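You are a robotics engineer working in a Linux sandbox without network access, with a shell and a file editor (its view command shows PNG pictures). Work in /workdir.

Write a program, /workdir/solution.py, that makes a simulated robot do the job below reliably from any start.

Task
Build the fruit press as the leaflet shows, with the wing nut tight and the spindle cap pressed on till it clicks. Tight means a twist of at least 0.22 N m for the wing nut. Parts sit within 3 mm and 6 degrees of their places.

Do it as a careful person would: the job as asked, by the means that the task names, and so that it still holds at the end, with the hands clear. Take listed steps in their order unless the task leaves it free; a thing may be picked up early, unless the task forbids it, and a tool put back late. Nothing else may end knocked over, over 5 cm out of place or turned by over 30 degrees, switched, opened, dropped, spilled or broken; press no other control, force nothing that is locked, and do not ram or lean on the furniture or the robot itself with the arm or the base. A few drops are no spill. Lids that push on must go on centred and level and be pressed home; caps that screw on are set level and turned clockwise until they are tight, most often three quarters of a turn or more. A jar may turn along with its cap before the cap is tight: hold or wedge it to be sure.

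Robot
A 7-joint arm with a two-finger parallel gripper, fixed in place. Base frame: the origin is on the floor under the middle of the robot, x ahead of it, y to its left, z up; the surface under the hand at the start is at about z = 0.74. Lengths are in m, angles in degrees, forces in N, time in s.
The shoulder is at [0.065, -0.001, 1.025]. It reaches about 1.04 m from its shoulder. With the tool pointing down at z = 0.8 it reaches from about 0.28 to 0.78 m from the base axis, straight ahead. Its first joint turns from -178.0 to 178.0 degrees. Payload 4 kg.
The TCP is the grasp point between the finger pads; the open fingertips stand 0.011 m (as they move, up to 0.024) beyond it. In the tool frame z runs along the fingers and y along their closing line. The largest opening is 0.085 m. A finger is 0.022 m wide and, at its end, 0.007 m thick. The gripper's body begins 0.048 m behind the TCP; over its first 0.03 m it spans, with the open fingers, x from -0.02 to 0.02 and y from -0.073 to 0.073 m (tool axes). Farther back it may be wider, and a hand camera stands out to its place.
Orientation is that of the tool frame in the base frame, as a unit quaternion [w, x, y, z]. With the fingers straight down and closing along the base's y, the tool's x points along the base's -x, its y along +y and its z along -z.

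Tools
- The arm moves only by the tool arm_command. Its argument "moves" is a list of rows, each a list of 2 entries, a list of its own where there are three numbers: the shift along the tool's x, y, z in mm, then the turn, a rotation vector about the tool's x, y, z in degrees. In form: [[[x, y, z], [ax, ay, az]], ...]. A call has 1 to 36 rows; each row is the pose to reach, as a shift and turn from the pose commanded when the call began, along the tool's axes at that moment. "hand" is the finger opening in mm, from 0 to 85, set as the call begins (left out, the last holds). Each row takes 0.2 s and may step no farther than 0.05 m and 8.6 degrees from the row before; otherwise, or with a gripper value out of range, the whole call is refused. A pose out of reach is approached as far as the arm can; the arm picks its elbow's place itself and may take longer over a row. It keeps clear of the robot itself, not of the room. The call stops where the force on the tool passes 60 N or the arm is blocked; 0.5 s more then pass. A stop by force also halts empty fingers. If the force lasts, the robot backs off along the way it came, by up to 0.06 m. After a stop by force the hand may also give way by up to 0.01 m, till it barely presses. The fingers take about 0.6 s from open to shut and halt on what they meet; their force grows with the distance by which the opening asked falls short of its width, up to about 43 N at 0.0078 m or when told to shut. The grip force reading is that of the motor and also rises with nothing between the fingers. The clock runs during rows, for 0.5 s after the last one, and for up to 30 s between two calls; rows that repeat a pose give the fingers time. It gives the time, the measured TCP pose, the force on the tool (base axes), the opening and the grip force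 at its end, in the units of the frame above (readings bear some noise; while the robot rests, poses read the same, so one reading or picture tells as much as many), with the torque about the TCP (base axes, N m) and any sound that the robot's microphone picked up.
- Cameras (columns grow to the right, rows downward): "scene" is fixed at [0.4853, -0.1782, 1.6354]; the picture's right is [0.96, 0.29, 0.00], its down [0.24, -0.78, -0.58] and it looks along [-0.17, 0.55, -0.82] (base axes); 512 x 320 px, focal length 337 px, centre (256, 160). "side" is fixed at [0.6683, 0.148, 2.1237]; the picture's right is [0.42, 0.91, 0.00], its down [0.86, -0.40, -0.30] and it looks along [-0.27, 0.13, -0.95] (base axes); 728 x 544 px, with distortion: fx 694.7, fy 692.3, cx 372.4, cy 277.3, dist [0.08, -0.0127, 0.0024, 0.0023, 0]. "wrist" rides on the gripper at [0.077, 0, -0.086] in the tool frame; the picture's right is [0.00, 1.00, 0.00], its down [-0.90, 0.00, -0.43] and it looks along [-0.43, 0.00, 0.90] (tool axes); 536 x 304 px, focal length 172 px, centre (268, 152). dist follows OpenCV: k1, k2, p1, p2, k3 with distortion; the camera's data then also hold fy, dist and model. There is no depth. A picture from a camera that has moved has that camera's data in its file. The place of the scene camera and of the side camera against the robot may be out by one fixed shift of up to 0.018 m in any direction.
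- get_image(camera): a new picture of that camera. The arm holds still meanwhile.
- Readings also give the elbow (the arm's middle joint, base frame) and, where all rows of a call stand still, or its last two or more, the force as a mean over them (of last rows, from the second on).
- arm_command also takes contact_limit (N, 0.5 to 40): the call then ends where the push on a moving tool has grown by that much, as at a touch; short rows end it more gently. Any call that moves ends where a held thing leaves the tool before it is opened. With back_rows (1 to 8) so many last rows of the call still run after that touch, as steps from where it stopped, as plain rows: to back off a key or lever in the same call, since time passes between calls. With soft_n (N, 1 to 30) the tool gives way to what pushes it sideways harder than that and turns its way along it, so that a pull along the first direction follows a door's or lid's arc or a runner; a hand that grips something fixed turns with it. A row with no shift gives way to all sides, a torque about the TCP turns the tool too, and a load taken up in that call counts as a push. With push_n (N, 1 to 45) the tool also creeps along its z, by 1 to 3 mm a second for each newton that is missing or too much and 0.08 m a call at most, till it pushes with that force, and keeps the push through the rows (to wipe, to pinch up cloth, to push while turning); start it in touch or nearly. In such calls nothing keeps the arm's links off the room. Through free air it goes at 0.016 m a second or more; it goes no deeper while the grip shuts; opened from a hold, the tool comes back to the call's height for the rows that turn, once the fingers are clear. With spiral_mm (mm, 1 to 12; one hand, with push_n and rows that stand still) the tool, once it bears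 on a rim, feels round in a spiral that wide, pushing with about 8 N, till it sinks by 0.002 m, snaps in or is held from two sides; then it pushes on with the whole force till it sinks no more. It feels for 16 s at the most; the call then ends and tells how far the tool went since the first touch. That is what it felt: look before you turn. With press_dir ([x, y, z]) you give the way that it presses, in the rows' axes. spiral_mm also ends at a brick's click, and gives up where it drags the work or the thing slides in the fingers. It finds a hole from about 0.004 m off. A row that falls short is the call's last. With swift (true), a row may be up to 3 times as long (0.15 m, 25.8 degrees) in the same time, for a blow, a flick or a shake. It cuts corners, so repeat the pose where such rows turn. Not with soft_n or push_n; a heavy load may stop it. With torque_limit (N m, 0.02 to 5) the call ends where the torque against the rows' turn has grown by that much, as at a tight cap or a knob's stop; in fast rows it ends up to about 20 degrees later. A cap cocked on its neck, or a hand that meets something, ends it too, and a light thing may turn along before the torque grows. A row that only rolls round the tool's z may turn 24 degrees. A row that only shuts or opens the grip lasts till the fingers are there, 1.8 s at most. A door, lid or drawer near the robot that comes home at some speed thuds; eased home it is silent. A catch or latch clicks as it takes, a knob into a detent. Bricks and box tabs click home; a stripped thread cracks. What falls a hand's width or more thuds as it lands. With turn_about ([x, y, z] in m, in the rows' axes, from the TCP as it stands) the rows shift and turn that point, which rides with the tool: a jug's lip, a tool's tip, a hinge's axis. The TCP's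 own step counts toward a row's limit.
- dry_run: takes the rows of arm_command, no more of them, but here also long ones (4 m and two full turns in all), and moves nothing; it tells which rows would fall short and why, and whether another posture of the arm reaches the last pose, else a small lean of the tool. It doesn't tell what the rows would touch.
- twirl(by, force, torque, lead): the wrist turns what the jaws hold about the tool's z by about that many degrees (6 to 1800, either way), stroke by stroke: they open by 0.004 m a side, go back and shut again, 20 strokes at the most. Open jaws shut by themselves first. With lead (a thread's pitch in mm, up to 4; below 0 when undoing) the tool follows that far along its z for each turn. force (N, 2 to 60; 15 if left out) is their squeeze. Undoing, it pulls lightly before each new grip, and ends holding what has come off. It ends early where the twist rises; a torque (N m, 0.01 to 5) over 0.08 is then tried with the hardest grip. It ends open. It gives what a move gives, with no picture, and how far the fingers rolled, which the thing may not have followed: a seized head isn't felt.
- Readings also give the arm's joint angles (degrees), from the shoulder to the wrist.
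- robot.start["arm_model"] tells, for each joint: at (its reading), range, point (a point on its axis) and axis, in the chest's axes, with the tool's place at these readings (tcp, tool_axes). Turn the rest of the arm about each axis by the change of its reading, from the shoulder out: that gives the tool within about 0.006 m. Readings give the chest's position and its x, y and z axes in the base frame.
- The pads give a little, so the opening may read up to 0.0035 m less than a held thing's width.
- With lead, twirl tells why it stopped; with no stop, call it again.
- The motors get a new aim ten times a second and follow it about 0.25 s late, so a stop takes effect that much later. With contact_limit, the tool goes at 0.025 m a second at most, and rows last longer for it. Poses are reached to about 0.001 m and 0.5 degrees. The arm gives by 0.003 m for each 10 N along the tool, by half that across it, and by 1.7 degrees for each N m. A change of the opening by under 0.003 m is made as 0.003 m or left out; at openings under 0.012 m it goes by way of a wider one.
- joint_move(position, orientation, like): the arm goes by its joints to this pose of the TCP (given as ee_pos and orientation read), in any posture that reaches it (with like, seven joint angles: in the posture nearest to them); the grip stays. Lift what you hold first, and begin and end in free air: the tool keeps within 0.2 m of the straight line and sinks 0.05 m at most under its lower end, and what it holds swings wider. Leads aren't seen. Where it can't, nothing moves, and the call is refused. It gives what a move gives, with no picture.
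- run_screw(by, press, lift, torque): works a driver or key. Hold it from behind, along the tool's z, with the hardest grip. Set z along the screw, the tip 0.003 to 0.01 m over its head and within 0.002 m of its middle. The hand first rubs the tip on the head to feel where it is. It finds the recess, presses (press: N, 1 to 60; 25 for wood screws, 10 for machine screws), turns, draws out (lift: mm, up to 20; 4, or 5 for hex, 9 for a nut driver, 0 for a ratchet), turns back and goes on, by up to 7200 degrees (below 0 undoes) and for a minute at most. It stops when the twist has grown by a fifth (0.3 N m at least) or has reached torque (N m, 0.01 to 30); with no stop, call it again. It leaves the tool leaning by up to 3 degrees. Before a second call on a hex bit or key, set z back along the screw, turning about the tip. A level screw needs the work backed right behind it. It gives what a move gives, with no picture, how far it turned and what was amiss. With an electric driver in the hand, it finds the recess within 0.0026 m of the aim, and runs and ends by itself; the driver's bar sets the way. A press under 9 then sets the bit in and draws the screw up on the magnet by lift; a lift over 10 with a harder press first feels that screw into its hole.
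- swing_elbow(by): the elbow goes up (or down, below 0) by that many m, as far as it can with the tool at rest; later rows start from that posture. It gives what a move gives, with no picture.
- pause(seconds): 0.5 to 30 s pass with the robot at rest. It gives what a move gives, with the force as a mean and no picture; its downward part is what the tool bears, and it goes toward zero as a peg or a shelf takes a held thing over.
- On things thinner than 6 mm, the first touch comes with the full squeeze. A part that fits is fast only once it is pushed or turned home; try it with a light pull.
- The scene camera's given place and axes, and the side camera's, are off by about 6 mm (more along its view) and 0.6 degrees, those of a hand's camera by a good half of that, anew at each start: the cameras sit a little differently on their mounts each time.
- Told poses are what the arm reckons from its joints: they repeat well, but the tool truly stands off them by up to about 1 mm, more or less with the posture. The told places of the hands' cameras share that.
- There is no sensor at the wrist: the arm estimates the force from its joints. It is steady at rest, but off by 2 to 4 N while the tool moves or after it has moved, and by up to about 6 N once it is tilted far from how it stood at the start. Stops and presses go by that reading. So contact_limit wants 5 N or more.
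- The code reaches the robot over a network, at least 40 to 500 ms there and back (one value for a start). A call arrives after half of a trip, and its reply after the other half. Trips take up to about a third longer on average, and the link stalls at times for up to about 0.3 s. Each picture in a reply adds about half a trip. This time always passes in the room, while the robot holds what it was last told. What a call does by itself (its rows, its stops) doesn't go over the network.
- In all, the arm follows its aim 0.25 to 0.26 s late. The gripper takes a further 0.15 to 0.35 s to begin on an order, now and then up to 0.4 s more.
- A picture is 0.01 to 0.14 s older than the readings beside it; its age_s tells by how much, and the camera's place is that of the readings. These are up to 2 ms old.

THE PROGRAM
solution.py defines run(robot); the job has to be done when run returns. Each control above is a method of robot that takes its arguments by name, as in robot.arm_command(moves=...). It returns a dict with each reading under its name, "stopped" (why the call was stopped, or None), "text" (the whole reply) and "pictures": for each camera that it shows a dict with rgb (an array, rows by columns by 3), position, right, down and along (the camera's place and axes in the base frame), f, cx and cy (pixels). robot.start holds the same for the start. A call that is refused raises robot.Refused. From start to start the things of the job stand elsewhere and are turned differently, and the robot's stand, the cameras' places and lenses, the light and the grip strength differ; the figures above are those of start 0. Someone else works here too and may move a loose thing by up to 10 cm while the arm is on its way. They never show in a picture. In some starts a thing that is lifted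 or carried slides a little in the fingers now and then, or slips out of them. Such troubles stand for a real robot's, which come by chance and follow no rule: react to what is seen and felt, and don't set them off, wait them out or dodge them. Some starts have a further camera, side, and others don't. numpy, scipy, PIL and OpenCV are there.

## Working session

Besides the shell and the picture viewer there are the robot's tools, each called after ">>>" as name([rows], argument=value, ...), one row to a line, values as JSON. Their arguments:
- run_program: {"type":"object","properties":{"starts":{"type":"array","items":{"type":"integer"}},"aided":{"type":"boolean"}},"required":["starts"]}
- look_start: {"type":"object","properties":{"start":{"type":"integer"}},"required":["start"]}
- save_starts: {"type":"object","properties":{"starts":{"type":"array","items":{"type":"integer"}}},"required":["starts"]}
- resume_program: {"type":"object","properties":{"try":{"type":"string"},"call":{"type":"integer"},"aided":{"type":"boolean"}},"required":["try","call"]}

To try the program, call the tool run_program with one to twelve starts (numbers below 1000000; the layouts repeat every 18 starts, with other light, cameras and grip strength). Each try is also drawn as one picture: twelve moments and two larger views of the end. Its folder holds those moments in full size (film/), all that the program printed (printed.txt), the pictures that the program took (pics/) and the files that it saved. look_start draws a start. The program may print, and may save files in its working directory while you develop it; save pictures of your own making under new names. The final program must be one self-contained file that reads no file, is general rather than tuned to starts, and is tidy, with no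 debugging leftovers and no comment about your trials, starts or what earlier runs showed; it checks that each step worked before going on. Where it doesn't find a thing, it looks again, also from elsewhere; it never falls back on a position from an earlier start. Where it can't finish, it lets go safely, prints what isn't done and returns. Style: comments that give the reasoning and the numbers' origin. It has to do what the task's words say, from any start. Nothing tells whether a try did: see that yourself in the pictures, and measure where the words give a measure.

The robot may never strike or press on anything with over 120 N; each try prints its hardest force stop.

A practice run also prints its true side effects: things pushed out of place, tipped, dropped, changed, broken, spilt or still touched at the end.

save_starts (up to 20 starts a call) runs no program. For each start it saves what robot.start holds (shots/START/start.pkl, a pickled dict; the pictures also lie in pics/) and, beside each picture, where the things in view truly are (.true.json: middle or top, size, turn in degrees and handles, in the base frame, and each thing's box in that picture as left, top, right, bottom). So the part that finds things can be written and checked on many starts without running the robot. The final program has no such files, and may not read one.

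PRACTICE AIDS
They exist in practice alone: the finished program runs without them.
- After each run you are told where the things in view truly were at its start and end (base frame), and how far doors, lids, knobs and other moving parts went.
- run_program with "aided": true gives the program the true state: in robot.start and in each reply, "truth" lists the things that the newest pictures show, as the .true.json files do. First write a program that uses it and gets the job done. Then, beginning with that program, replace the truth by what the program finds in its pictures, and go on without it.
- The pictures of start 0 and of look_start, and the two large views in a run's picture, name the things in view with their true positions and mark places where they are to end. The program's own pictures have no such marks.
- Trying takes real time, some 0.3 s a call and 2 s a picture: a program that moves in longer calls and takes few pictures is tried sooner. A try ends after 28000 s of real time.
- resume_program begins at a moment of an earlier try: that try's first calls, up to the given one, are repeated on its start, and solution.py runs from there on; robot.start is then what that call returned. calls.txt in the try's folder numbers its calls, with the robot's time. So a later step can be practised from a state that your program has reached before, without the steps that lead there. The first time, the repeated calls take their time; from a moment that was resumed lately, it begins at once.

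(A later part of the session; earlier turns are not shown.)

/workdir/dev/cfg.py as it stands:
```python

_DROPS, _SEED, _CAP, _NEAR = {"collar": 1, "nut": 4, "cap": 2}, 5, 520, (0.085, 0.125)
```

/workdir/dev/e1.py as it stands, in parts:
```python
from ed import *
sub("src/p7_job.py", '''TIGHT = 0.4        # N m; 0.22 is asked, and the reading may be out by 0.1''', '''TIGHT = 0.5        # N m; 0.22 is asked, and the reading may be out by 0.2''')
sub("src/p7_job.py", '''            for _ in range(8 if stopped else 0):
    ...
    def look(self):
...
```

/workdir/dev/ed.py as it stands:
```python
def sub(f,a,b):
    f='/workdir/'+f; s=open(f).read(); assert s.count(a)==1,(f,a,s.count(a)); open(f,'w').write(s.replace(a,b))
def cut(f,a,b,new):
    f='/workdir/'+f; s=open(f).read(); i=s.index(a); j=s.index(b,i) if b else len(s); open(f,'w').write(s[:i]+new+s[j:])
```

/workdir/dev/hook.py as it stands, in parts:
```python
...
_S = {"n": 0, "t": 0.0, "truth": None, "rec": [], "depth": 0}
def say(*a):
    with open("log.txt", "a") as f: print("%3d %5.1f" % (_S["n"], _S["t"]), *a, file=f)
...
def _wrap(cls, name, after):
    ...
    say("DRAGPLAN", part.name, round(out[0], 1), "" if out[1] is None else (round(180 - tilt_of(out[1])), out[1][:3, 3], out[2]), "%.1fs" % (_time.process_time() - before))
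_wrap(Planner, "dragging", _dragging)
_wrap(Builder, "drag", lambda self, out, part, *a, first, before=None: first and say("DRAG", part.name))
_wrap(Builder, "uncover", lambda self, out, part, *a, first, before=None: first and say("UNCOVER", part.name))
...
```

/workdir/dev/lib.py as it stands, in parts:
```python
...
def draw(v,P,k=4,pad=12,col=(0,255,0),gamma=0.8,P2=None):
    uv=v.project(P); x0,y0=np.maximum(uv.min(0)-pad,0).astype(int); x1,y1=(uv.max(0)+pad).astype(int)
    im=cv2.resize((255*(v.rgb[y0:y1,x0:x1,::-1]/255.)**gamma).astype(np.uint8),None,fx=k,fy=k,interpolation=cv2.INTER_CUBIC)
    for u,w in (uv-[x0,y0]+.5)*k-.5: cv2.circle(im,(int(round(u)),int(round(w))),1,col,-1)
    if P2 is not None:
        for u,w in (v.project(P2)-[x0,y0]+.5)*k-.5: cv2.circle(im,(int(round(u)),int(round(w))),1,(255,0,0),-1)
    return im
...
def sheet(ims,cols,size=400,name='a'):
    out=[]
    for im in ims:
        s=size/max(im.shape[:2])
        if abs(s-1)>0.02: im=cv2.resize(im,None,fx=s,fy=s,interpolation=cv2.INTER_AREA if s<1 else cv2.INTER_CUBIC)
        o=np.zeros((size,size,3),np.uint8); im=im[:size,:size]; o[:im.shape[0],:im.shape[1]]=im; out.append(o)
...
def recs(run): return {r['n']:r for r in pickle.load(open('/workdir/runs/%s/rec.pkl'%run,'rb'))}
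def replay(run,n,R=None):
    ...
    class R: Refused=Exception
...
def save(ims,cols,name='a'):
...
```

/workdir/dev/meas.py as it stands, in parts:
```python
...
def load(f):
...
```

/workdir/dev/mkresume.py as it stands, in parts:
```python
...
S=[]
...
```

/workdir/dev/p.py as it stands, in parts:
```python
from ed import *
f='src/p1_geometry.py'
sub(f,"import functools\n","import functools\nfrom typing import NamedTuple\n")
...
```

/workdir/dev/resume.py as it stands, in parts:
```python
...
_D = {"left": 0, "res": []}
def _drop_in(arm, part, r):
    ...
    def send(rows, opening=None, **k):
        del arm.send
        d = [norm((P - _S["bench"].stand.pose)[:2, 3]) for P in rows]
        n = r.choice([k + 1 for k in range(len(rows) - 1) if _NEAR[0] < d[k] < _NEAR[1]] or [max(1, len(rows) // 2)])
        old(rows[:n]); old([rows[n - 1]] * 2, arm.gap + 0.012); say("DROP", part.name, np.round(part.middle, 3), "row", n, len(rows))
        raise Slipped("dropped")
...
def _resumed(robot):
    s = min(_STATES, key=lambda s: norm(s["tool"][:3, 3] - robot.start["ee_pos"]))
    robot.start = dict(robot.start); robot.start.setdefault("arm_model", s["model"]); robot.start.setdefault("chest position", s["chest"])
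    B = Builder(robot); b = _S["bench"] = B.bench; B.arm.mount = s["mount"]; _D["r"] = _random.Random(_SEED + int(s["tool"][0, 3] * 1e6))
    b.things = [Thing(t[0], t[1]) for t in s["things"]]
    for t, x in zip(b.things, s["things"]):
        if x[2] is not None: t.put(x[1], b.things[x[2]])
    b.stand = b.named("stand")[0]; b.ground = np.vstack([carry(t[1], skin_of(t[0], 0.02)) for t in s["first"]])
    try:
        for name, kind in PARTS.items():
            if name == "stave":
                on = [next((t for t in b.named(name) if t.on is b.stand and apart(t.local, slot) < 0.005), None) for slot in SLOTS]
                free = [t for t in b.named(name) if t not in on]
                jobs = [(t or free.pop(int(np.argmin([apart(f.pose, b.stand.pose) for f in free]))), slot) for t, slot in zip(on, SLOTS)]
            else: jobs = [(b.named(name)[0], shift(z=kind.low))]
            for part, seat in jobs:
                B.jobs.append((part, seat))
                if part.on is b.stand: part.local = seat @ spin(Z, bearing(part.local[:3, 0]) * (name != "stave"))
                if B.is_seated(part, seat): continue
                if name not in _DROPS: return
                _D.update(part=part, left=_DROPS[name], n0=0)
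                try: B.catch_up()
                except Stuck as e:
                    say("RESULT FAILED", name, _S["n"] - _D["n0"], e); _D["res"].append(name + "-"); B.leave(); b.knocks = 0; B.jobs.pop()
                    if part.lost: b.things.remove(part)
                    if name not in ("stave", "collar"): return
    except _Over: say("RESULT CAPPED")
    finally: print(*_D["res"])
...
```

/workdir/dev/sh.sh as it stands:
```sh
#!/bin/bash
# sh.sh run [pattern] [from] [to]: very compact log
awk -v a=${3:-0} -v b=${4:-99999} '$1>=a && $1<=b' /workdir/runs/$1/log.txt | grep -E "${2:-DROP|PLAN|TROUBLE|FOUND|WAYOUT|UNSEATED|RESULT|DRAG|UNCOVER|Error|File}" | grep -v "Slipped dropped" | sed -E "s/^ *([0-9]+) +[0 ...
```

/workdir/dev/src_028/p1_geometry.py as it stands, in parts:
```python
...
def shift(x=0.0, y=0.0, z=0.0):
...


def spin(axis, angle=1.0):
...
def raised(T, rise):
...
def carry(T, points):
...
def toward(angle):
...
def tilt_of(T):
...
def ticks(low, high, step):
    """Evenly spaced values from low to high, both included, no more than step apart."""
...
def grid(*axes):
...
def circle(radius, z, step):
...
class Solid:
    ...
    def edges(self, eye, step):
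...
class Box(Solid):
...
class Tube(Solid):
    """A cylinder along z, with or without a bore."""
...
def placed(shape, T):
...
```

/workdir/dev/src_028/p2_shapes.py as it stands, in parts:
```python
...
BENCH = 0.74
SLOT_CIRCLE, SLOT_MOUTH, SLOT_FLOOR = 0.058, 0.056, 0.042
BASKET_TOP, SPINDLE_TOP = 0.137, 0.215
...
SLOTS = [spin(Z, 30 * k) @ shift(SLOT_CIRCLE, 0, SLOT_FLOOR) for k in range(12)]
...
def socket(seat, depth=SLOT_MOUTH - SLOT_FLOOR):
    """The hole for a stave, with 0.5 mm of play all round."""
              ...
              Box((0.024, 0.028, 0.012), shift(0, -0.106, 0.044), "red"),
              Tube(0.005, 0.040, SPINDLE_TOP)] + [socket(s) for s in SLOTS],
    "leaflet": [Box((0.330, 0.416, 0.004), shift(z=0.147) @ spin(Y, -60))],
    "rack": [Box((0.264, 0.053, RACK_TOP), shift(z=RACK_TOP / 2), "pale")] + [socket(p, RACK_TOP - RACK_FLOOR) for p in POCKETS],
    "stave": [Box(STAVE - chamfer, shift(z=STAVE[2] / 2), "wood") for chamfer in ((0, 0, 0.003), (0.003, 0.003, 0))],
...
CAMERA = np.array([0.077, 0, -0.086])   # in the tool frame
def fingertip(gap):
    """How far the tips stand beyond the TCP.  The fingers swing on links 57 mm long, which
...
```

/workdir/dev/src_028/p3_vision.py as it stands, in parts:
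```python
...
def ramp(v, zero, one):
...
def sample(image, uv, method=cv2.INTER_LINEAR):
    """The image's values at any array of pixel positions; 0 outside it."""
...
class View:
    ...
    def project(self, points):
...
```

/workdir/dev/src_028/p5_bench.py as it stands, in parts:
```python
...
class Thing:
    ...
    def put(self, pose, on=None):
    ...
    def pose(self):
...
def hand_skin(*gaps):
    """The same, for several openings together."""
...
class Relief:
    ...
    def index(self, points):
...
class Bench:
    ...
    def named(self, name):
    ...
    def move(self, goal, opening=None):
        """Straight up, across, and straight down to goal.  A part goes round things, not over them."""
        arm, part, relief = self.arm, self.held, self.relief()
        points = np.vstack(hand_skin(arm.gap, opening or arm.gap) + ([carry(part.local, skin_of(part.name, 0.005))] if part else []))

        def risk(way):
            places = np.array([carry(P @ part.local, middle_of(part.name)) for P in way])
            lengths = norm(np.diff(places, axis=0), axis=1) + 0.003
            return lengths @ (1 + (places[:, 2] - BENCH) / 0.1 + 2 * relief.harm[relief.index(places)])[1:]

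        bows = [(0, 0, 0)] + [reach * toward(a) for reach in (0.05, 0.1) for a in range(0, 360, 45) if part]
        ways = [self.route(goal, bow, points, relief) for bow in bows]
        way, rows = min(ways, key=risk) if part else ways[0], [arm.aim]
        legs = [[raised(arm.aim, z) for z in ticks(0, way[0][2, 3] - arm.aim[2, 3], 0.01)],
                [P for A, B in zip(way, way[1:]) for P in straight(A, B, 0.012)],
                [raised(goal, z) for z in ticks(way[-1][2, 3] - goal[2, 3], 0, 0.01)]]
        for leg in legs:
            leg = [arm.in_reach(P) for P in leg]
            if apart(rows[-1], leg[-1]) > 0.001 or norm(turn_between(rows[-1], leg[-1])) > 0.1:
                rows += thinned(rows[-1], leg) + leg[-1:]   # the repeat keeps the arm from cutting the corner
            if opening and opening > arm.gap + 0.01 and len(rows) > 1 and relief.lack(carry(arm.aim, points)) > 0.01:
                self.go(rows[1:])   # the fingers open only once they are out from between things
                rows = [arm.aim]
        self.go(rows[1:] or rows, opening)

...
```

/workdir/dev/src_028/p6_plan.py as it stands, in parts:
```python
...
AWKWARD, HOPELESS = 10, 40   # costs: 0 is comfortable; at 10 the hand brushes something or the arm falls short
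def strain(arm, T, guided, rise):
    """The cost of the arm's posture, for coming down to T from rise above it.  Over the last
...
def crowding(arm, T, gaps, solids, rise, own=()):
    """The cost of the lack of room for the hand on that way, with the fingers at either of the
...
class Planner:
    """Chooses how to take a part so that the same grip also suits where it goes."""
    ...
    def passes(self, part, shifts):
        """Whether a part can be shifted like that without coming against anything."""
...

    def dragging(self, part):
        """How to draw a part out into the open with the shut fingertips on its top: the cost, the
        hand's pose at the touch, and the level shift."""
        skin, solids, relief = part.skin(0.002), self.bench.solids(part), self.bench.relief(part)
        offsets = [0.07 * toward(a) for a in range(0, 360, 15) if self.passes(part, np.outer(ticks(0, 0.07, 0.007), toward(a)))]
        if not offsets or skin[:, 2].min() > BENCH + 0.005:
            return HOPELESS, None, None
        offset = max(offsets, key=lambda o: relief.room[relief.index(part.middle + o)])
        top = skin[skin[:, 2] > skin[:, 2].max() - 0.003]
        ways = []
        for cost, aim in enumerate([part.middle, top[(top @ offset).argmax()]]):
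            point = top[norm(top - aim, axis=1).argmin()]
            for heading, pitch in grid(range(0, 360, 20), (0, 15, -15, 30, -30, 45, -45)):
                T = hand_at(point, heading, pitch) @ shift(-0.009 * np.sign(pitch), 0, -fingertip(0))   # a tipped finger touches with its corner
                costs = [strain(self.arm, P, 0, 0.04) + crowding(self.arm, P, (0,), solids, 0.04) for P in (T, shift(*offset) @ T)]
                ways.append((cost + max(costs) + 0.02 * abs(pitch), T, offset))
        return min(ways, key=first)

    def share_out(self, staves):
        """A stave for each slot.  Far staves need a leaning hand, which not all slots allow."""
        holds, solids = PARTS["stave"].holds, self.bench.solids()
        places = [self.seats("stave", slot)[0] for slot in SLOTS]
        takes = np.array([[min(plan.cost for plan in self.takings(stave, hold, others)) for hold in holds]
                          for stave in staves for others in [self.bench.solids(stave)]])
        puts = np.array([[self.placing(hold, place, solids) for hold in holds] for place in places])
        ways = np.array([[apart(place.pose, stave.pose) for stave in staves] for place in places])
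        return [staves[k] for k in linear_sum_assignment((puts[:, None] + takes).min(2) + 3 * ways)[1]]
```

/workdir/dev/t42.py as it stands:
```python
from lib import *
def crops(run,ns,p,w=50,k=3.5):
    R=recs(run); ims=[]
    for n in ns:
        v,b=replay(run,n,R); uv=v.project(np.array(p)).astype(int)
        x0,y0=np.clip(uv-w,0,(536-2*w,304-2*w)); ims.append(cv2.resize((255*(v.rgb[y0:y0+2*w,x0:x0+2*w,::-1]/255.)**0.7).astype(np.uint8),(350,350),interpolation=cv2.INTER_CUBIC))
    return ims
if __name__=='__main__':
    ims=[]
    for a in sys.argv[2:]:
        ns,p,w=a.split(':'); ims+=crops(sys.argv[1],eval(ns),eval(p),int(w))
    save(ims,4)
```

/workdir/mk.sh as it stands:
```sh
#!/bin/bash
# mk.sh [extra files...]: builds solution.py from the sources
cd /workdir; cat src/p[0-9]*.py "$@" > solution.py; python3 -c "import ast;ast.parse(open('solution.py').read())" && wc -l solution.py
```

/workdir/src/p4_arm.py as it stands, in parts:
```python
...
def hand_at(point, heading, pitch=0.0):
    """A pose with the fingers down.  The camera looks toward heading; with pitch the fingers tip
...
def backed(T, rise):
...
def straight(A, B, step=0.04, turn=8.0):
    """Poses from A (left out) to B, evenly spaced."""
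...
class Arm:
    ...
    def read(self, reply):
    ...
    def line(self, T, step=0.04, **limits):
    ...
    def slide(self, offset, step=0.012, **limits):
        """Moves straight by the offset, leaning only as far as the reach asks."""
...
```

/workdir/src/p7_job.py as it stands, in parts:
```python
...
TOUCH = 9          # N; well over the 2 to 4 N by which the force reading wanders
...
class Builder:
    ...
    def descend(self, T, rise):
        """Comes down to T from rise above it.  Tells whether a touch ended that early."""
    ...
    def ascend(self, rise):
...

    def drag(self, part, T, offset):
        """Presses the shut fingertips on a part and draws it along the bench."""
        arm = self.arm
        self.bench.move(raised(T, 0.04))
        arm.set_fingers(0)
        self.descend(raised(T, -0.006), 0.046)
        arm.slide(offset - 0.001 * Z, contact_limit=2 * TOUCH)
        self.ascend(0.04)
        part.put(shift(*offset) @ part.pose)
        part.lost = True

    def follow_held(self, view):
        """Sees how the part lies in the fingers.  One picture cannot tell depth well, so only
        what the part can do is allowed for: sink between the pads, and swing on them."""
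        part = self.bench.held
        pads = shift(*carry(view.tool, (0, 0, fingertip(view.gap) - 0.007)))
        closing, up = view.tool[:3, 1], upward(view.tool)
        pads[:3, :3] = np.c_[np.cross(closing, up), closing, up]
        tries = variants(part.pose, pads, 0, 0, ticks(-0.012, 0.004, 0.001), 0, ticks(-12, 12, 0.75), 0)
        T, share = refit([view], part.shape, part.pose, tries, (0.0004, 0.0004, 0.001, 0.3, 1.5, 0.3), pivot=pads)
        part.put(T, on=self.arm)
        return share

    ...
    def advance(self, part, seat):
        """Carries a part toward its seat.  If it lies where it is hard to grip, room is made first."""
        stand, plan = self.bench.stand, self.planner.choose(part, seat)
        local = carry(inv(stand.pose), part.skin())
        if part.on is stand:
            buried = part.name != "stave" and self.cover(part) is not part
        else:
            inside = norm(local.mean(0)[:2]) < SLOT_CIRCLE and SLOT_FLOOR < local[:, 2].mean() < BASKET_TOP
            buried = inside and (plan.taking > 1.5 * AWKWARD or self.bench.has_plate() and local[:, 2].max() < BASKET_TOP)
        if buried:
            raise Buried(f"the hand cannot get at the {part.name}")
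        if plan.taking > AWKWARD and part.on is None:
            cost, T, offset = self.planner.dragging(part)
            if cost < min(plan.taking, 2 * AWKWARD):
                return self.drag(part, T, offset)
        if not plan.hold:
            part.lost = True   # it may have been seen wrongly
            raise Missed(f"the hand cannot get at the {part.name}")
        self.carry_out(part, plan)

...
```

```bash
cd /workdir/dev; cat > e2.py <<'E'
from ed import *
cut("src/p6_plan.py", "    def dragging(self, part):", "    def share_out(", '''    def pushing(self, part):
        """How to push a part that lies cramped into the open, with the back of a shut finger: the
        cost, the hand's pose behind the part, and the level shift."""
        solids, relief, middle = self.bench.solids(part), self.bench.relief(part), part.middle
        skin, best = part.skin() - middle, (HOPELESS, None, None)
        if middle[2] + skin[:, 2].min() > BENCH + 0.005 or relief.room[relief.index(middle)] > 0.05:
            return best
        for angle in range(0, 360, 20):
            way, side = toward(angle), toward(angle + 90)
            room = relief.room[relief.index(middle + 0.08 * way)]
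            if room < 0.03 or not self.passes(part, np.outer(ticks(0, 0.08, 0.008), way)):
                continue
            for aside, turn, pitch in grid(ticks(-0.014, 0.014, 0.007), (90, -90), ticks(-45, 45, 15)):
                # A push beside the middle turns the part more than it moves it.
                cost = 4 * ramp(room, 0.08, 0.03) + 250 * abs(aside) + 0.02 * abs(pitch)
                behind = (skin[abs(skin @ side - aside) < 0.016] @ way).min() - 0.018
                tip = np.r_[(middle + aside * side + behind * way)[:2], BENCH + 0.003 + 0.011 * np.sin(np.radians(abs(pitch)))]
                T = hand_at(tip, angle + turn, pitch) @ shift(z=-fingertip(0))
                for P in (T, shift(*0.05 * way) @ T, shift(*0.09 * way) @ T):
                    if cost < best[0]:
                        cost += (strain(self.arm, P, 0, 0.04) + crowding(self.arm, P, (0,), solids, 0.04)) / 2
                best = min(best, (cost, T, 0.09 * way), key=first)
        return best

''')
cut("src/p7_job.py", "    def drag(self, part, T, offset):", "    def follow_held(", '''    def push(self, part, T, offset):
        """Pushes a part along the bench, with the shut fingers from the pose T."""
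        arm = self.arm
        self.bench.move(backed(T, 0.04), 0)
        self.descend(T, 0.04)
        arm.slide(offset, contact_limit=TOUCH)
        self.ascend(0.04)
        part.put(shift(*offset) @ part.pose)
        part.lost = True

''')
sub("src/p7_job.py", '''            cost, T, offset = self.planner.dragging(part)
            if cost < min(plan.taking, 2 * AWKWARD):
                return self.drag(part, T, offset)
''', '''            cost, T, offset = self.planner.pushing(part)
            if cost < min(plan.taking, 2 * AWKWARD):
                return self.push(part, T, offset)
''')
sub("src/p5_bench.py", "hand_skin(arm.gap, opening or arm.gap)", "hand_skin(arm.gap, arm.gap if opening is None else opening)")
sub("dev/hook.py", '_wrap(Planner, "dragging", _dragging)', '_wrap(Planner, "pushing", _dragging)')
sub("dev/hook.py", '_wrap(Builder, "drag",', '_wrap(Builder, "push",')
E
python3 e2.py; cat mkresume.py; cat lib.py; cd ..; dev/sh.sh 026_start102 "" 225
```

```text
# builds dev/resume.py: states of earlier tries at given calls, and a loop of forced drops
import pickle,base64,sys,glob,re,numpy as np
S=[]
for run in sorted(glob.glob('/workdir/runs/026_start*')):
    k=int(run.split('start')[-1]); st=pickle.load(open('/workdir/shots/%d/start.pkl'%(k%18),'rb'))
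    R={r['n']:r for r in pickle.load(open(run+'/rec.pkl','rb'))}; L=open(run+'/log.txt').read().split('\n'); out=[]
    seated=[l.split() for l in L if ' SEATED ' in l]
    for key,w in (('disc',seated[0]),('stave4',seated[4]),('stave8',seated[8]),('staves',seated[13]),('block',next(w for w in seated if w[3]=='block'))):
        r=R[int(w[0])]; S.append(dict(tool=r['tool'],things=r['things'],mount=r['mount'],model=st['arm_model'],chest=st['chest position'],key=key,first=next(x for x in R.values() if len(x['things'])>20)['things'])); out.append('%s:%s'%(key,w[0]))
    print(k,*out)
open('/workdir/dev/states.py','w').write('\n_STATES = _pickle.loads(__import__("base64").b64decode("%s"))\n'%base64.b64encode(pickle.dumps(S)).decode())
import sys,glob,json,time,pickle,os
import numpy as np, cv2
for f in sorted(glob.glob('/workdir/src/p[0-9]*.py')): exec(compile(open(f).read(),f,'exec'),globals())
np.set_printoptions(suppress=True,linewidth=200,precision=4)
CAM_IN_TOOL=None
def loadview(f,mount=np.zeros(6),gap=0.085):
    p=json.load(open(f[:-4]+'.json')); p['rgb']=cv2.imread(f)[...,::-1].copy()
    C=shift(*p['position']); C[:3,:3]=Rotation.from_matrix(np.array([p['right'],p['down'],p['along']]).T).as_matrix()
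    M=shift(0.077,0,-0.086); a=np.radians(25.6); M[:3,:3]=np.array([[0,1,0],[-np.cos(a),0,-np.sin(a)],[-np.sin(a),0,np.cos(a)]]).T
    v=View(p,C@inv(M),gap,mount); v.name=f; return v
def truth(k):
    out={}
    for cam in('side','scene','wrist'):
        for t in json.load(open('/workdir/shots/%d/pics/000_%s.true.json'%(k%18,cam)))['things']:
            n={'press stand':'stand','drain disc':'disc','pressing plate':'plate','basket hoop':'hoop','pressing block':'block','thrust collar':'collar','oak stave':'stave'}[t['name']]
            T=shift(t['centre'][0],t['centre'][1],t['foot_top_z'][0])@spin(Z,t['yaw']+(90 if n=='stave' else 0))
            if n=='stand': T=T@shift(0,0.013,0)
            if not any(apart(T,o)<0.005 for o in out.setdefault(n,[])): out[n].append(T)
    return out
def draw(v,P,k=4,pad=12,col=(0,255,0),gamma=0.8,P2=None):
    uv=v.project(P); x0,y0=np.maximum(uv.min(0)-pad,0).astype(int); x1,y1=(uv.max(0)+pad).astype(int)
    im=cv2.resize((255*(v.rgb[y0:y1,x0:x1,::-1]/255.)**gamma).astype(np.uint8),None,fx=k,fy=k,interpolation=cv2.INTER_CUBIC)
    for u,w in (uv-[x0,y0]+.5)*k-.5: cv2.circle(im,(int(round(u)),int(round(w))),1,col,-1)
    if P2 is not None:
        for u,w in (v.project(P2)-[x0,y0]+.5)*k-.5: cv2.circle(im,(int(round(u)),int(round(w))),1,(255,0,0),-1)
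    return im
def drawfit(v,shape,T,around=(),size=400,text=''):
    P=v.edges(placed(shape,T),list(around))[0]
    if len(P)<2: return np.zeros((size,size,3),np.uint8)
    uv=v.project(P); k=size/((uv.max(0)-uv.min(0)).max()+24)
    im=draw(v,P,k); cv2.putText(im,text,(2,14),0,0.5,(255,255,0),1); return im
def sheet(ims,cols,size=400,name='a'):
    out=[]
    for im in ims:
        s=size/max(im.shape[:2])
        if abs(s-1)>0.02: im=cv2.resize(im,None,fx=s,fy=s,interpolation=cv2.INTER_AREA if s<1 else cv2.INTER_CUBIC)
        o=np.zeros((size,size,3),np.uint8); im=im[:size,:size]; o[:im.shape[0],:im.shape[1]]=im; out.append(o)
    while len(out)%cols: out.append(np.zeros_like(out[0]))
    cv2.imwrite('/workdir/v/%s.png'%name,np.vstack([np.hstack(out[i:i+cols]) for i in range(0,len(out),cols)]))
def wrist(run): return sorted(glob.glob('/workdir/runs/%s/pics/*_wrist.png'%run),key=lambda f:int(os.path.basename(f).split('_')[0]))
def recs(run): return {r['n']:r for r in pickle.load(open('/workdir/runs/%s/rec.pkl'%run,'rb'))}
def replay(run,n,R=None):
    R=R or recs(run); r=R[n]; f=wrist(run)[-len(R):][list(R).index(n)]
    p=json.load(open(f[:-4]+'.json')); p['rgb']=cv2.imread(f)[...,::-1].copy()
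    later=[x['mount'] for x in R.values() if x['mount'].any()]
    v=View(p,r['tool'],r['gap'],later[0] if later else r['mount']); v.name=f; v.truth=r['truth']
    b=Bench(fakearm(run,v)); b.things=[Thing(t[0],t[1]) for t in r['things']]
    for t,x in zip(b.things,r['things']):
        if x[2] is not None: t.put(x[1],b.things[x[2]])
        if x[3]: t.put(x[1],b.arm)
        if t.name=='stand': b.stand=t
    b.ground=np.vstack([carry(t[1],skin_of(t[0],0.02)) for t in next(x for x in R.values() if len(x['things'])>20)['things']]) if any(len(x['things'])>20 for x in R.values()) else b.ground
    return v,b
def fakearm(run,v=None):
    class R: Refused=Exception
    k=int(str(run).split('start')[-1])%18
    r=R(); r.start=pickle.load(open('/workdir/shots/%d/start.pkl'%k,'rb')); a=Arm(r)
    if v is not None: a.pose=a.aim=v.tool; a.gap=v.gap; a.roll=a.posture(v.tool)[2]
    return a
def overlay(v,b,k=2,box=None,gamma=0.8):
    S=b.solids()+(placed(b.held.shape,v.tool@b.held.local) if b.held else [])
    im=cv2.resize((255*(v.rgb[...,::-1]/255.)**gamma).astype(np.uint8),None,fx=k,fy=k,interpolation=cv2.INTER_CUBIC)
    for t in b.things:
        sh=placed(t.shape,v.tool@t.local if t is b.held else t.pose)
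        P=v.edges(sh,S)[0]
        for u,w in (v.project(P)+.5)*k-.5: cv2.circle(im,(int(round(u)),int(round(w))),1 if k>2 else 0,(255,255,0) if t is b.held else (0,255,0),-1)
    if box: im=im[box[1]*k:box[3]*k,box[0]*k:box[2]*k]
    return im
def save(ims,cols,name='a'):
    ims=list(ims)
    while len(ims)%cols: ims.append(np.zeros_like(ims[0]))
    cv2.imwrite('/workdir/v/%s.png'%name,np.vstack([np.hstack(ims[i:i+cols]) for i in range(0,len(ims),cols)]))
230 PLAN nut cost 1.1 pitch 0 w 24 slant 0 [.267 .381 .753] -> stand [.321 .566 .931] tilt 0 .1s
236 TROUBLE Slipped a part has slipped
253 nut FOUND [.2644 .4739 .7523] 88 (- -)
253 TROUBLE Missed the hand cannot get at the nut
270 nut FOUND [.2643 .4741 .7523] 87 (- -)
270 TROUBLE Missed the hand cannot get at the nut
295 nut FOUND [.2646 .474 .7566] 90 (- -)
295 PLAN nut cost 20.0 pitch 120 w 58 slant 30 [.265 .474 .757] -> bench [.159 .453 .752] tilt 90 1.2s
302 TROUBLE Missed the nut could not be gripped
319 nut FOUND [.2637 .4884 .752 ] 90 (- -)
319 PLAN nut cost 26.5 pitch 110 w 58 slant 20 [.264 .488 .752] -> bench [.159 .453 .752] tilt 90 1.0s
324 TROUBLE Missed the nut could not be gripped
341 nut FOUND [.2633 .489 .752 ] 90 (- -)
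341 TROUBLE Missed the hand cannot get at the nut
358 nut FOUND [.2668 .4869 .752 ] 90 (- -)
358 TROUBLE Missed the hand cannot get at the nut
375 nut FOUND [.2605 .4921 .7531] 90 (- -)
375 TROUBLE Missed the hand cannot get at the nut
376 TROUBLE Stuck the hand cannot get at the nut
```

```bash
cd /workdir/dev; cat > t48.py <<'E'
from lib import *
run='026_start102'; R=recs(run); v,b=replay(run,min(n for n in R if n>253),R)
nut=b.named('nut')[0]; print(nut.middle, carry(inv(b.stand.pose), nut.middle), tilt_of(nut.pose), nut.pose[:3,0])
t=time.time(); c,T,o=Planner(b).pushing(nut); print(c, None if T is None else (T[:3,3],180-tilt_of(T),o), time.time()-t)
E
python3 t48.py
python3 - <<'E'
import re
s=open('/workdir/dev/mkresume.py').read()
s=s.replace("open('/workdir/dev/states.py'","""for run,n,lost in EXTRA:
    k=int(run.split('start')[-1]); st=pickle.load(open('/workdir/shots/%d/start.pkl'%(k%18),'rb')); R={r['n']:r for r in pickle.load(open('/workdir/runs/'+run+'/rec.pkl','rb'))}; r=R[n]
    S.append(dict(tool=r['tool'],things=r['things'],mount=r['mount'],model=st['arm_model'],chest=st['chest position'],key='x',lost=lost,first=next(x for x in R.values() if len(x['things'])>20)['things']))
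open('/workdir/dev/states.py'""").replace("S=[]","S=[]; EXTRA=[('026_start102',253,'nut')]")
open('/workdir/dev/mkresume.py','w').write(s)
s=open('/workdir/dev/resume.py').read()
s=s.replace("    try:\n        for name, kind","    if s.get('lost'): b.named(s['lost'])[0].lost = True\n    try:\n        for name, kind")
open('/workdir/dev/resume.py','w').write(s)
E
python3 mkresume.py >/dev/null; cd ..; echo '
_DROPS, _SEED, _CAP, _NEAR = {"nut": 0, "cap": 0}, 5, 400, (0.085, 0.125)' > dev/cfg.py; ./mk.sh dev/hook.py dev/states.py dev/cfg.py dev/resume.py
```

```text
2185 solution.pyTraceback (most recent call last):
  File "/workdir/dev/t48.py", line 3, in <module>
    nut=b.named('nut')[0]; print(nut.middle, carry(inv(b.stand.pose), nut.middle), tilt_of(nut.pose), nut.pose[:3,0])
        ~~~~~~~~~~~~~~^^^
IndexError: list index out of range
```

```bash
cd /workdir/dev; python3 - <<'E'
from lib import *
R=recs('026_start102')
for n in R:
    if 228<n<310: print(n, [(t[0], t[1][:3,3].round(3).tolist()) for t in R[n]['things'] if t[0]=='nut'], len(R[n]['things']))
E
```

```text
230 [('nut', [0.267, 0.381, 0.74])] 23
232 [('nut', [0.267, 0.381, 0.74])] 23
239 [] 22
241 [] 22
243 [] 22
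245 [] 22
247 [] 22
249 [] 22
251 [] 22
253 [] 22
256 [] 22
258 [] 22
260 [] 22
262 [] 22
264 [] 22
266 [] 22
268 [] 22
270 [] 22
273 [] 22
275 [] 22
277 [] 22
279 [] 22
281 [] 22
283 [] 22
285 [] 22
287 [] 22
289 [] 22
291 [] 22
293 [] 22
295 [] 22
298 [('nut', [0.254, 0.466, 0.757])] 23
305 [] 22
307 [] 22
309 [] 22
```

```bash
cd /workdir/dev; cat > t48.py <<'E'
from lib import *
run='026_start102'; R=recs(run); v,b=replay(run,298,R)
nut=b.named('nut')[0]; nut.put(raised(nut.pose,-0.0045)); 
for d in (0, 0.007, 0.014):
    nut.put(shift(y=0.007*(d>0))@nut.pose)
    print(nut.middle, norm((nut.middle-b.stand.pose[:3,3])[:2]), tilt_of(nut.pose), nut.pose[:3,0])
    t=time.time(); c,T,o=Planner(b).pushing(nut); print(c, None if T is None else (T[:3,3],180-tilt_of(T),o), time.time()-t)
E
python3 t48.py; python3 t42.py 026_start102 "(239,243,247,251):(0.264,0.474,0.755):70"
sed -i "s/S.append(dict(tool=r\['tool'\],things=r\['things'\],mount=r\['mount'\],model=st\['arm_model'\],chest=st\['chest position'\],key='x'/S.append(dict(tool=r['tool'],things=R[298]['things'],mount=r['mount'],model=st['arm_model'],chest=st['chest position'],key='x'/" mkresume.py; python3 mkresume.py > /dev/null; cd ..; ./mk.sh dev/hook.py dev/states.py dev/cfg.py dev/resume.py
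```

```text
[0.2646 0.474  0.7521] 0.1080624696252733 90.29948913548617 [-0.5954  0.7949 -0.1168]
5.720680219681421 (array([0.2228, 0.5082, 0.7693]), np.float64(30.0), array([ 0.045 , -0.0779,  0.    ])) 3.259488344192505
[0.2646 0.481  0.7521] 0.10215285121919528 90.29948913548617 [-0.5954  0.7949 -0.1168]
7.547203356454364 (array([0.2168, 0.5117, 0.7693]), np.float64(30.0), array([ 0.045 , -0.0779,  0.    ])) 2.8601009845733643
[0.2646 0.488  0.7521] 0.09638938055049934 90.29948913548617 [-0.5954  0.7949 -0.1168]
8.937356035163702 (array([0.2168, 0.5187, 0.7693]), np.float64(30.0), array([ 0.045 , -0.0779,  0.    ])) 2.7220187187194824
2185 solution.py
```

View /workdir/v/a.png

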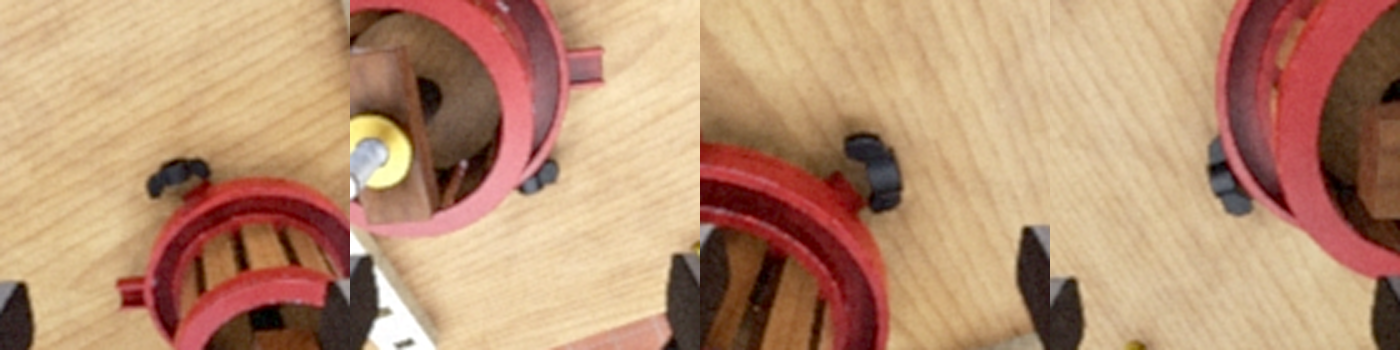

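```bash
cd /workdir/dev; cat > t49.py <<'E'
from lib import *
# top-down rectification of the bench plane round the stand, in the stand's frame
run=sys.argv[1]; R=recs(run); ims=[]
last=max(R); _,b=replay(run,[n for n in R if len(R[n]['things'])>20][0],R); T=b.stand.pose
for n in eval(sys.argv[2]):
    v,_=replay(run,n,R); z=float(sys.argv[3])
    a=np.linspace(-0.14,0.14,420); P=np.stack(np.meshgrid(a,-a),-1); P=np.dstack([P,np.full(P.shape[:2],z)])
    im=sample(np.ascontiguousarray(v.rgb[...,::-1]),v.project(carry(T,P)),cv2.INTER_CUBIC); im=(255*(im/255.)**0.7).astype(np.uint8).copy()
    for r in (0.07,0.08,0.09,0.1): cv2.circle(im,(210,210),int(r*1500),(0,255,0),1)
    cv2.line(im,(210,0),(210,420),(255,0,0),1); cv2.line(im,(0,210),(420,210),(255,0,0),1)
    ims.append(im)
save(ims,3)
E
python3 t49.py 029_start120 "(2,4,8,10,12,14)" 0.002
```

```text
(no output)
```

View /workdir/v/a.png

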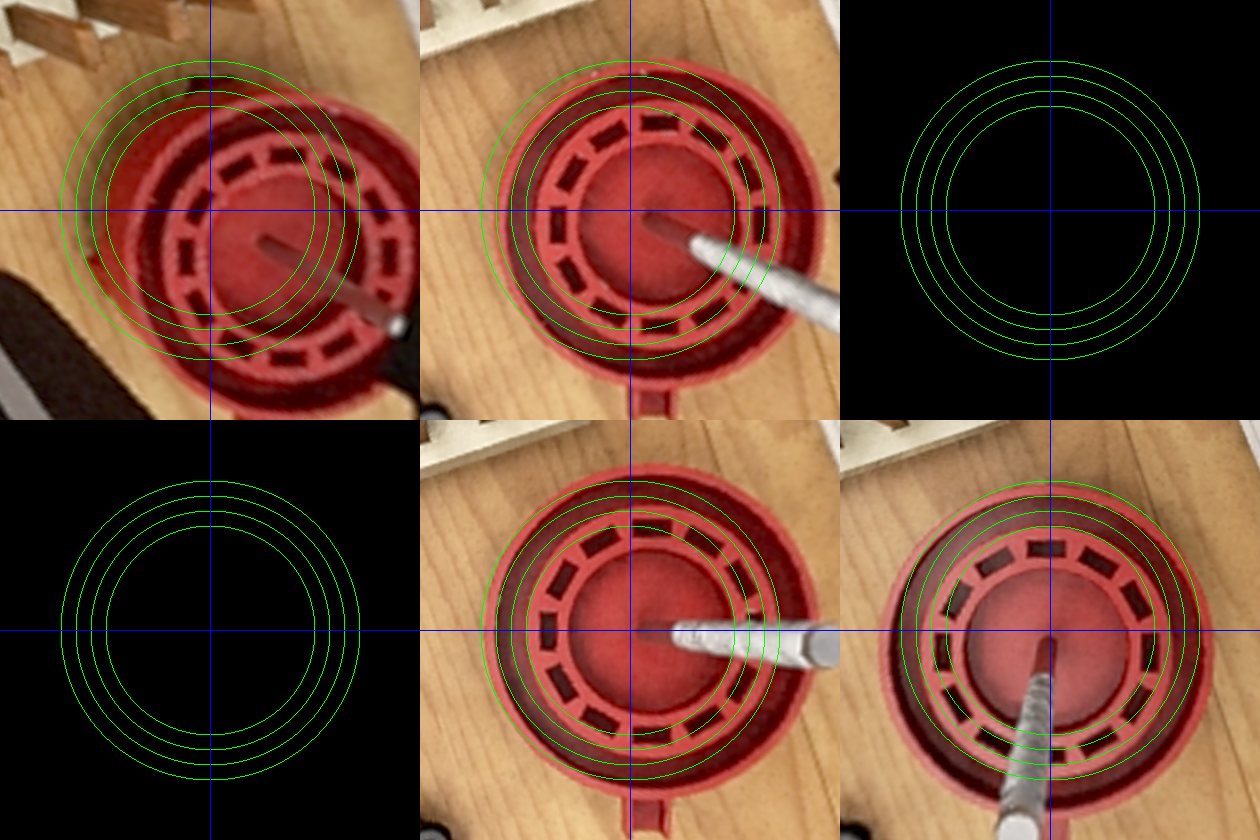

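```bash
cd /workdir/dev; cat > t50.py <<'E'
from lib import *
feet=[Box((0.024,0.024,0.030),spin(Z,a)@shift(0.076,0,0.015),'red') for a in (90,210,330)]
c=[]
for run in ('029_start120','029_start117','029_start113','031_start105'):
    R=recs(run); cam=[]
    for n,r in R.items():
        if len(r['things'])<20: continue
        T=next(t[1] for t in r['things'] if t[0]=='stand'); eye=carry(r['tool'],CAMERA); d=eye-T[:3,3]
        el=np.degrees(np.arctan2(d[2],norm(d[:2]))); look=r['tool'][:3,:3]@[-0.43,0,0.9]
        if el<45 and norm(d)<0.33 and -look@d/norm(d)>0.7: cam.append((norm(d),n))
    for _,n in sorted(cam)[:2]: c.append((run,n))
ims=[]
for run,n in c[:6]:
    v,b=replay(run,n); T=b.stand.pose; P=v.edges(placed(feet,T),b.solids())[0]
    if len(P): ims.append(draw(v,P,4,25,gamma=0.55))
print(c); sheet(ims,3,450)
E
python3 t50.py
```

```text
[('029_start117', 223), ('031_start105', 364), ('031_start105', 26)]
```

View /workdir/v/a.png

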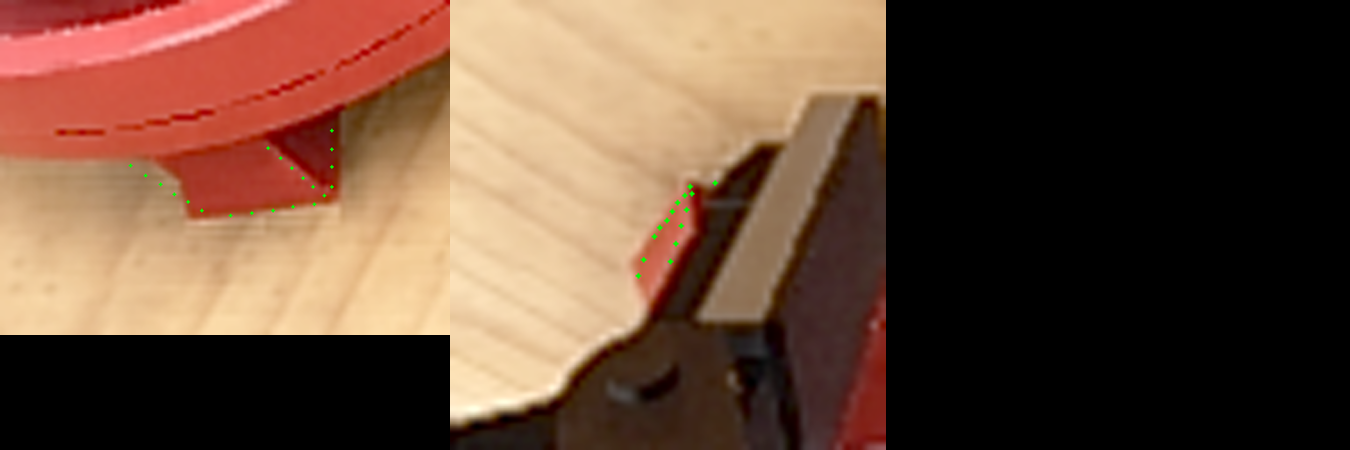

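```bash
cd /workdir/dev; cat > e3.py <<'E'
from ed import *
sub("src/p1_geometry.py" if 'SLOT_CIRCLE,' in open('/workdir/src/p1_geometry.py').read() else "src/p2_shapes.py", '''              Tube(0.005, 0.040, SPINDLE_TOP)] + [socket(s) for s in SLOTS],
''', '''              Tube(0.005, 0.040, SPINDLE_TOP)] + [socket(s) for s in SLOTS]
    + [Box((0.024, 0.024, 0.030), spin(Z, a) @ shift(0.076, 0, 0.015), "red") for a in (90, 210, 330)],
''')
E
python3 e3.py; python3 t48.py; cd ..; ./mk.sh dev/hook.py dev/states.py dev/cfg.py dev/resume.py
```

```text
[0.2646 0.474  0.7521] 0.1080624696252733 90.29948913548617 [-0.5954  0.7949 -0.1168]
5.720680219681421 (array([0.2228, 0.5082, 0.7693]), np.float64(30.0), array([ 0.045 , -0.0779,  0.    ])) 3.0779716968536377
[0.2646 0.481  0.7521] 0.10215285121919528 90.29948913548617 [-0.5954  0.7949 -0.1168]
27.041265771000567 (array([0.2255, 0.524 , 0.7678]), np.float64(45.0), array([ 0.0156, -0.0886,  0.    ])) 1.9147531986236572
[0.2646 0.488  0.7521] 0.09638938055049934 90.29948913548617 [-0.5954  0.7949 -0.1168]
29.36517725032896 (array([0.3026, 0.4526, 0.7691]), np.float64(15.0), array([-0.0846,  0.0308,  0.    ])) 1.9660146236419678
2186 solution.py
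```

>>> resume_program(try="026_start102", call=253)

```text
start 102: the program ran to its end; ended at 588 s after 0 calls; force stops 0; side effects: none; picture: runs/033_start102/film.png
truly, at the start (base frame, m): press stand middle [0.326, 0.555, 0.847], turned 27.0 degrees; drain disc middle [0.146, 0.433, 0.752], turned -54.0 degrees; pressing plate middle [0.593, 0.205, 0.782], turned 137.0 degrees; basket hoop middle [0.056, 0.746, 0.748], turned -64.0 degrees; pressing block middle [0.58, 0.45, 0.75], turned -6.0 degrees; thrust collar middle [-0.002, 0.48, 0.745], turned -25.0 degrees; oak stave middle [0.201, 0.682, 0.793], turned -45.0 degrees; oak stave middle [0.49, 0.336, 0.793], turned -58.0 degrees; oak stave middle [0.108, 0.589, 0.793], turned -45.0 degrees; oak stave middle [0.378, 0.267, 0.793], turned -58.0 degrees; oak stave middle [0.528, 0.359, 0.793], turned -58.0 degrees; oak stave middle [0.139, 0.62, 0.793], turned -45.0 degrees; oak stave middle [0.415, 0.29, 0.793], turned -58.0 degrees; oak stave middle [0.046, 0.527, 0.793], turned -45.0 degrees; oak stave middle [0.17, 0.651, 0.793], turned -45.0 degrees; oak stave middle [0.453, 0.313, 0.793], turned -58.0 degrees
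truly, at the end (base frame, m): press stand middle [0.326, 0.555, 0.847], turned 27.0 degrees; pressing plate middle [0.32, 0.567, 0.848], turned 163.0 degrees; basket hoop middle [0.321, 0.567, 0.872], turned -83.0 degrees; pressing block middle [0.319, 0.567, 0.901], turned 26.0 degrees; thrust collar middle [0.32, 0.567, 0.916], turned -59.0 degrees; oak stave middle [0.352, 0.615, 0.829], turned -34.0 degrees; oak stave middle [0.378, 0.563, 0.829], turned -93.0 degrees; oak stave middle [0.272, 0.599, 0.829], turned -123.0 degrees; oak stave middle [0.317, 0.509, 0.829], turned -3.0 degrees; oak stave middle [0.373, 0.593, 0.829], turned -63.0 degrees; oak stave middle [0.294, 0.619, 0.829], turned 27.0 degrees; oak stave middle [0.347, 0.515, 0.829], turned -154.0 degrees; oak stave middle [0.268, 0.541, 0.829], turned -63.0 degrees; oak stave middle [0.324, 0.625, 0.829], turned -3.0 degrees; oak stave middle [0.369, 0.535, 0.829], turned -123.0 degrees; oak stave middle [0.262, 0.57, 0.829], turned -93.0 degrees

t 0
```

```bash
cd /workdir/dev; cat > e4.py <<'E'
from ed import *
sub("src/p6_plan.py", '''            if room < 0.03 or not self.passes(part, np.outer(ticks(0, 0.08, 0.008), way)):
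                continue
''', '''            path = np.outer(ticks(0.008, 0.08, 0.008), way)
            if room < 0.03 or not any(self.passes(part, path + swerve * side) for swerve in (0, -0.006, 0.006)):
                continue
''')
E
python3 e4.py; python3 t48.py; cat ../runs/033_start102/log.txt | cut -c1-150 | tail -4; python3 - <<'E'
from lib import *
R=recs('026_start102'); print([(t[0],t[2]) for t in R[298]['things']])
E
```

```text
[0.2646 0.474  0.7521] 0.1080624696252733 90.29948913548617 [-0.5954  0.7949 -0.1168]
5.720680219681421 (array([0.2228, 0.5082, 0.7693]), np.float64(30.0), array([ 0.045 , -0.0779,  0.    ])) 3.1738922595977783
[0.2646 0.481  0.7521] 0.10215285121919528 90.29948913548617 [-0.5954  0.7949 -0.1168]
7.547203356454364 (array([0.2168, 0.5117, 0.7693]), np.float64(30.0), array([ 0.045 , -0.0779,  0.    ])) 2.951558828353882
[0.2646 0.488  0.7521] 0.09638938055049934 90.29948913548617 [-0.5954  0.7949 -0.1168]
8.937356035163702 (array([0.2168, 0.5187, 0.7693]), np.float64(30.0), array([ 0.045 , -0.0779,  0.    ])) 2.358452081680298
  0   0.0 SEATED stave ([0.0, -0.0, 0.0], [0.0, 0.0, 0.0])
  0   0.0 SEATED stave ([0.0, 0.0, 0.0], [0.0, 0.0, 0.0])
  0   0.0 SEATED stave ([-0.0, -0.0, 0.0], [0.0, 0.0, 0.0])
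  0   0.0 END
[('stand', None), ('leaflet', None), ('hoop', 0), ('rack', None), ('stave', 0), ('stave', 0), ('stave', 0), ('stave', 0), ('stave', 0), ('stave', 0), ('rack', None), ('stave', 0), ('stave', 0), ('stave', 0), ('stave', 0), ('stave', 0), ('stave', 0), ('disc', 0), ('plate', 0), ('block', 0), ('cap', None), ('collar', 0), ('nut', None)]
```

```bash
cd /workdir/dev; cut -c1-100 ../runs/033_start102/log.txt | uniq -c; python3 - <<'E'
import pickle
from lib import *
_pickle=pickle; exec(open('states.py').read())
print([(s['key'], round(1000*norm(s['tool'][:3,3]-_STATES[-1]['tool'][:3,3]),1)) for s in _STATES[-3:]], len(_STATES), _STATES[-1]['tool'][:3,3])
E
sed -n 250,255p ../runs/026_start102/calls.txt; W=200 ./sh.sh 026_start102 "." 251 255
```

```text
      1   0   0.0 SEATED disc ([0.0, 0.0, 0.0], [0.0, 0.0, 90.4])
      2   0   0.0 SEATED stave ([0.0, 0.0, 0.0], [0.0, 0.0, 0.0])
      1   0   0.0 SEATED stave ([-0.0, 0.0, 0.0], [0.0, 0.0, 0.0])
      2   0   0.0 SEATED stave ([0.0, 0.0, 0.0], [0.0, 0.0, 0.0])
      1   0   0.0 SEATED stave ([0.0, -0.0, 0.0], [0.0, 0.0, 0.0])
      1   0   0.0 SEATED stave ([0.0, 0.0, 0.0], [0.0, 0.0, 0.0])
      1   0   0.0 SEATED stave ([-0.0, -0.0, 0.0], [0.0, 0.0, 0.0])
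      1   0   0.0 END
[('staves', np.float64(233.7)), ('block', np.float64(235.4)), ('x', np.float64(0.0))] 61 [0.236  0.4633 0.861 ]
250 579.3 s arm_command
251 579.7 s get_image
252 584.0 s arm_command
253 584.4 s get_image
254 594.2 s arm_command
255 596.5 s arm_command
252 send 16 .085 [.236 .4633 .861] err [-.7 .3 -.4] .1 F [.8 -.1 .2] Tz .04 gap .0853 
253 guesses .09 [247 249 251 253] [.265 .474 .751] [(.66 [.264 .474 .752] 88 -)
253 nut FOUND [.2644 .4739 .7523] 88 (- -)
253 TROUBLE Missed the hand cannot get at the nut
254 send 1 .0913 [.2362 .4633 .8613] err [-.5 .3 -.1] .1 F [.8 .1 .2] Tz .05 gap .0853 
254 nut ... [.2644 .4739 .7523] 88 
255 send 7 .085 [.2091 .4514 1.0] err [.4 -.4 .0] .2 F [.0 .1 -1.0] Tz .05 gap .0853 
```

```bash
cd /workdir; sed -n 234,238p runs/033_start102/calls.txt; tail -2 runs/033_start102/calls.txt; sed -n 234,238p runs/026_start102/calls.txt; ls runs/033_start102 runs/033_start102/film; python3 -c "
from PIL import Image
im=Image.open('runs/033_start102/film.png'); im.crop((0,600,1280,1000)).save('v/a.png')"
```

```text
234 535.0 s arm_command
235 536.3 s arm_command
236 540.4 s arm_command
237 541.5 s arm_command
238 544.4 s arm_command
252 587.1 s arm_command
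253 587.4 s get_image
234 535.0 s arm_command
235 536.3 s arm_command
236 539.1 s arm_command
237 540.6 s arm_command
238 543.5 s arm_command
runs/033_start102:
calls.txt
film
film.png
log.txt
pics
printed.txt
solution.py

runs/033_start102/film:
00_497s.png
01_497s.png
02_525s.png
03_525s.png
04_525s.png
05_555s.png
06_555s.png
07_587s.png
08_587s.png
09_587s.png
10_588s.png
11_588s.png
```

View /workdir/v/a.png

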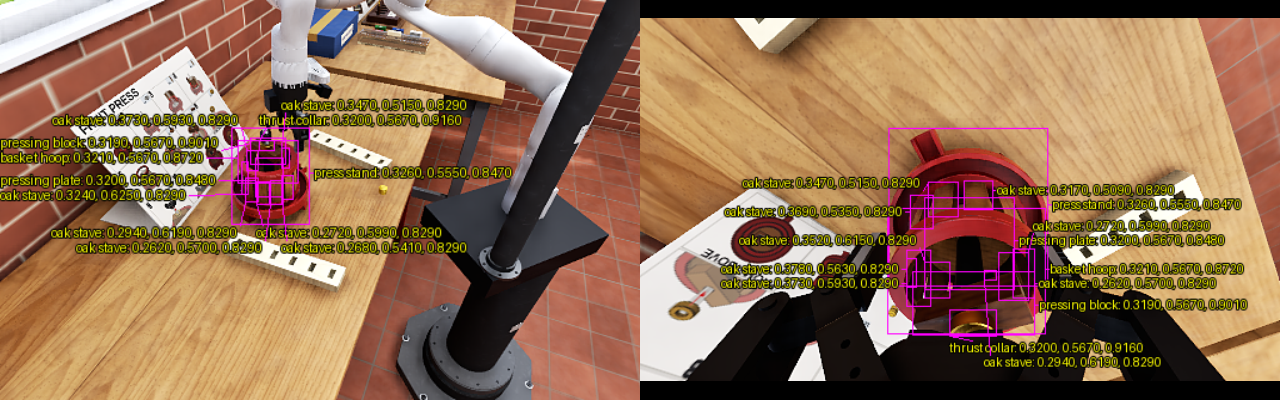

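```bash
cd /workdir; cat > dev/cfg.py <<'E'

_DROPS, _SEED, _CAP, _NEAR = {"collar": 2, "nut": 2, "cap": 2}, 7, 480, (0.098, 0.128)
_adv0 = Builder.advance
def _adv(self, part, seat):
    if _D["n0"] and _D.get("pushed") != _D["n0"] and part.on is None:
        _D["pushed"] = _D["n0"]; cost, T, offset = self.planner.pushing(part)
        say("DRAG forced", round(norm((part.middle - self.bench.stand.pose[:3, 3])[:2]), 3))
        if cost < 20: return self.push(part, T, offset)
    return _adv0(self, part, seat)
Builder.advance = _adv
E
python3 - <<'E'
s=open('/workdir/dev/resume.py').read()
s=s.replace("""        d = [norm((P - _S["bench"].stand.pose)[:2, 3]) for P in rows]
""","""        rows = [P for A, B in zip([arm.aim] + rows, rows) for P in straight(A, B, 0.02)]
        d = [norm((P - _S["bench"].stand.pose)[:2, 3]) for P in rows]
""")
open('/workdir/dev/resume.py','w').write(s)
E
./mk.sh dev/hook.py dev/states.py dev/cfg.py dev/resume.py
```

```text
2196 solution.py
```

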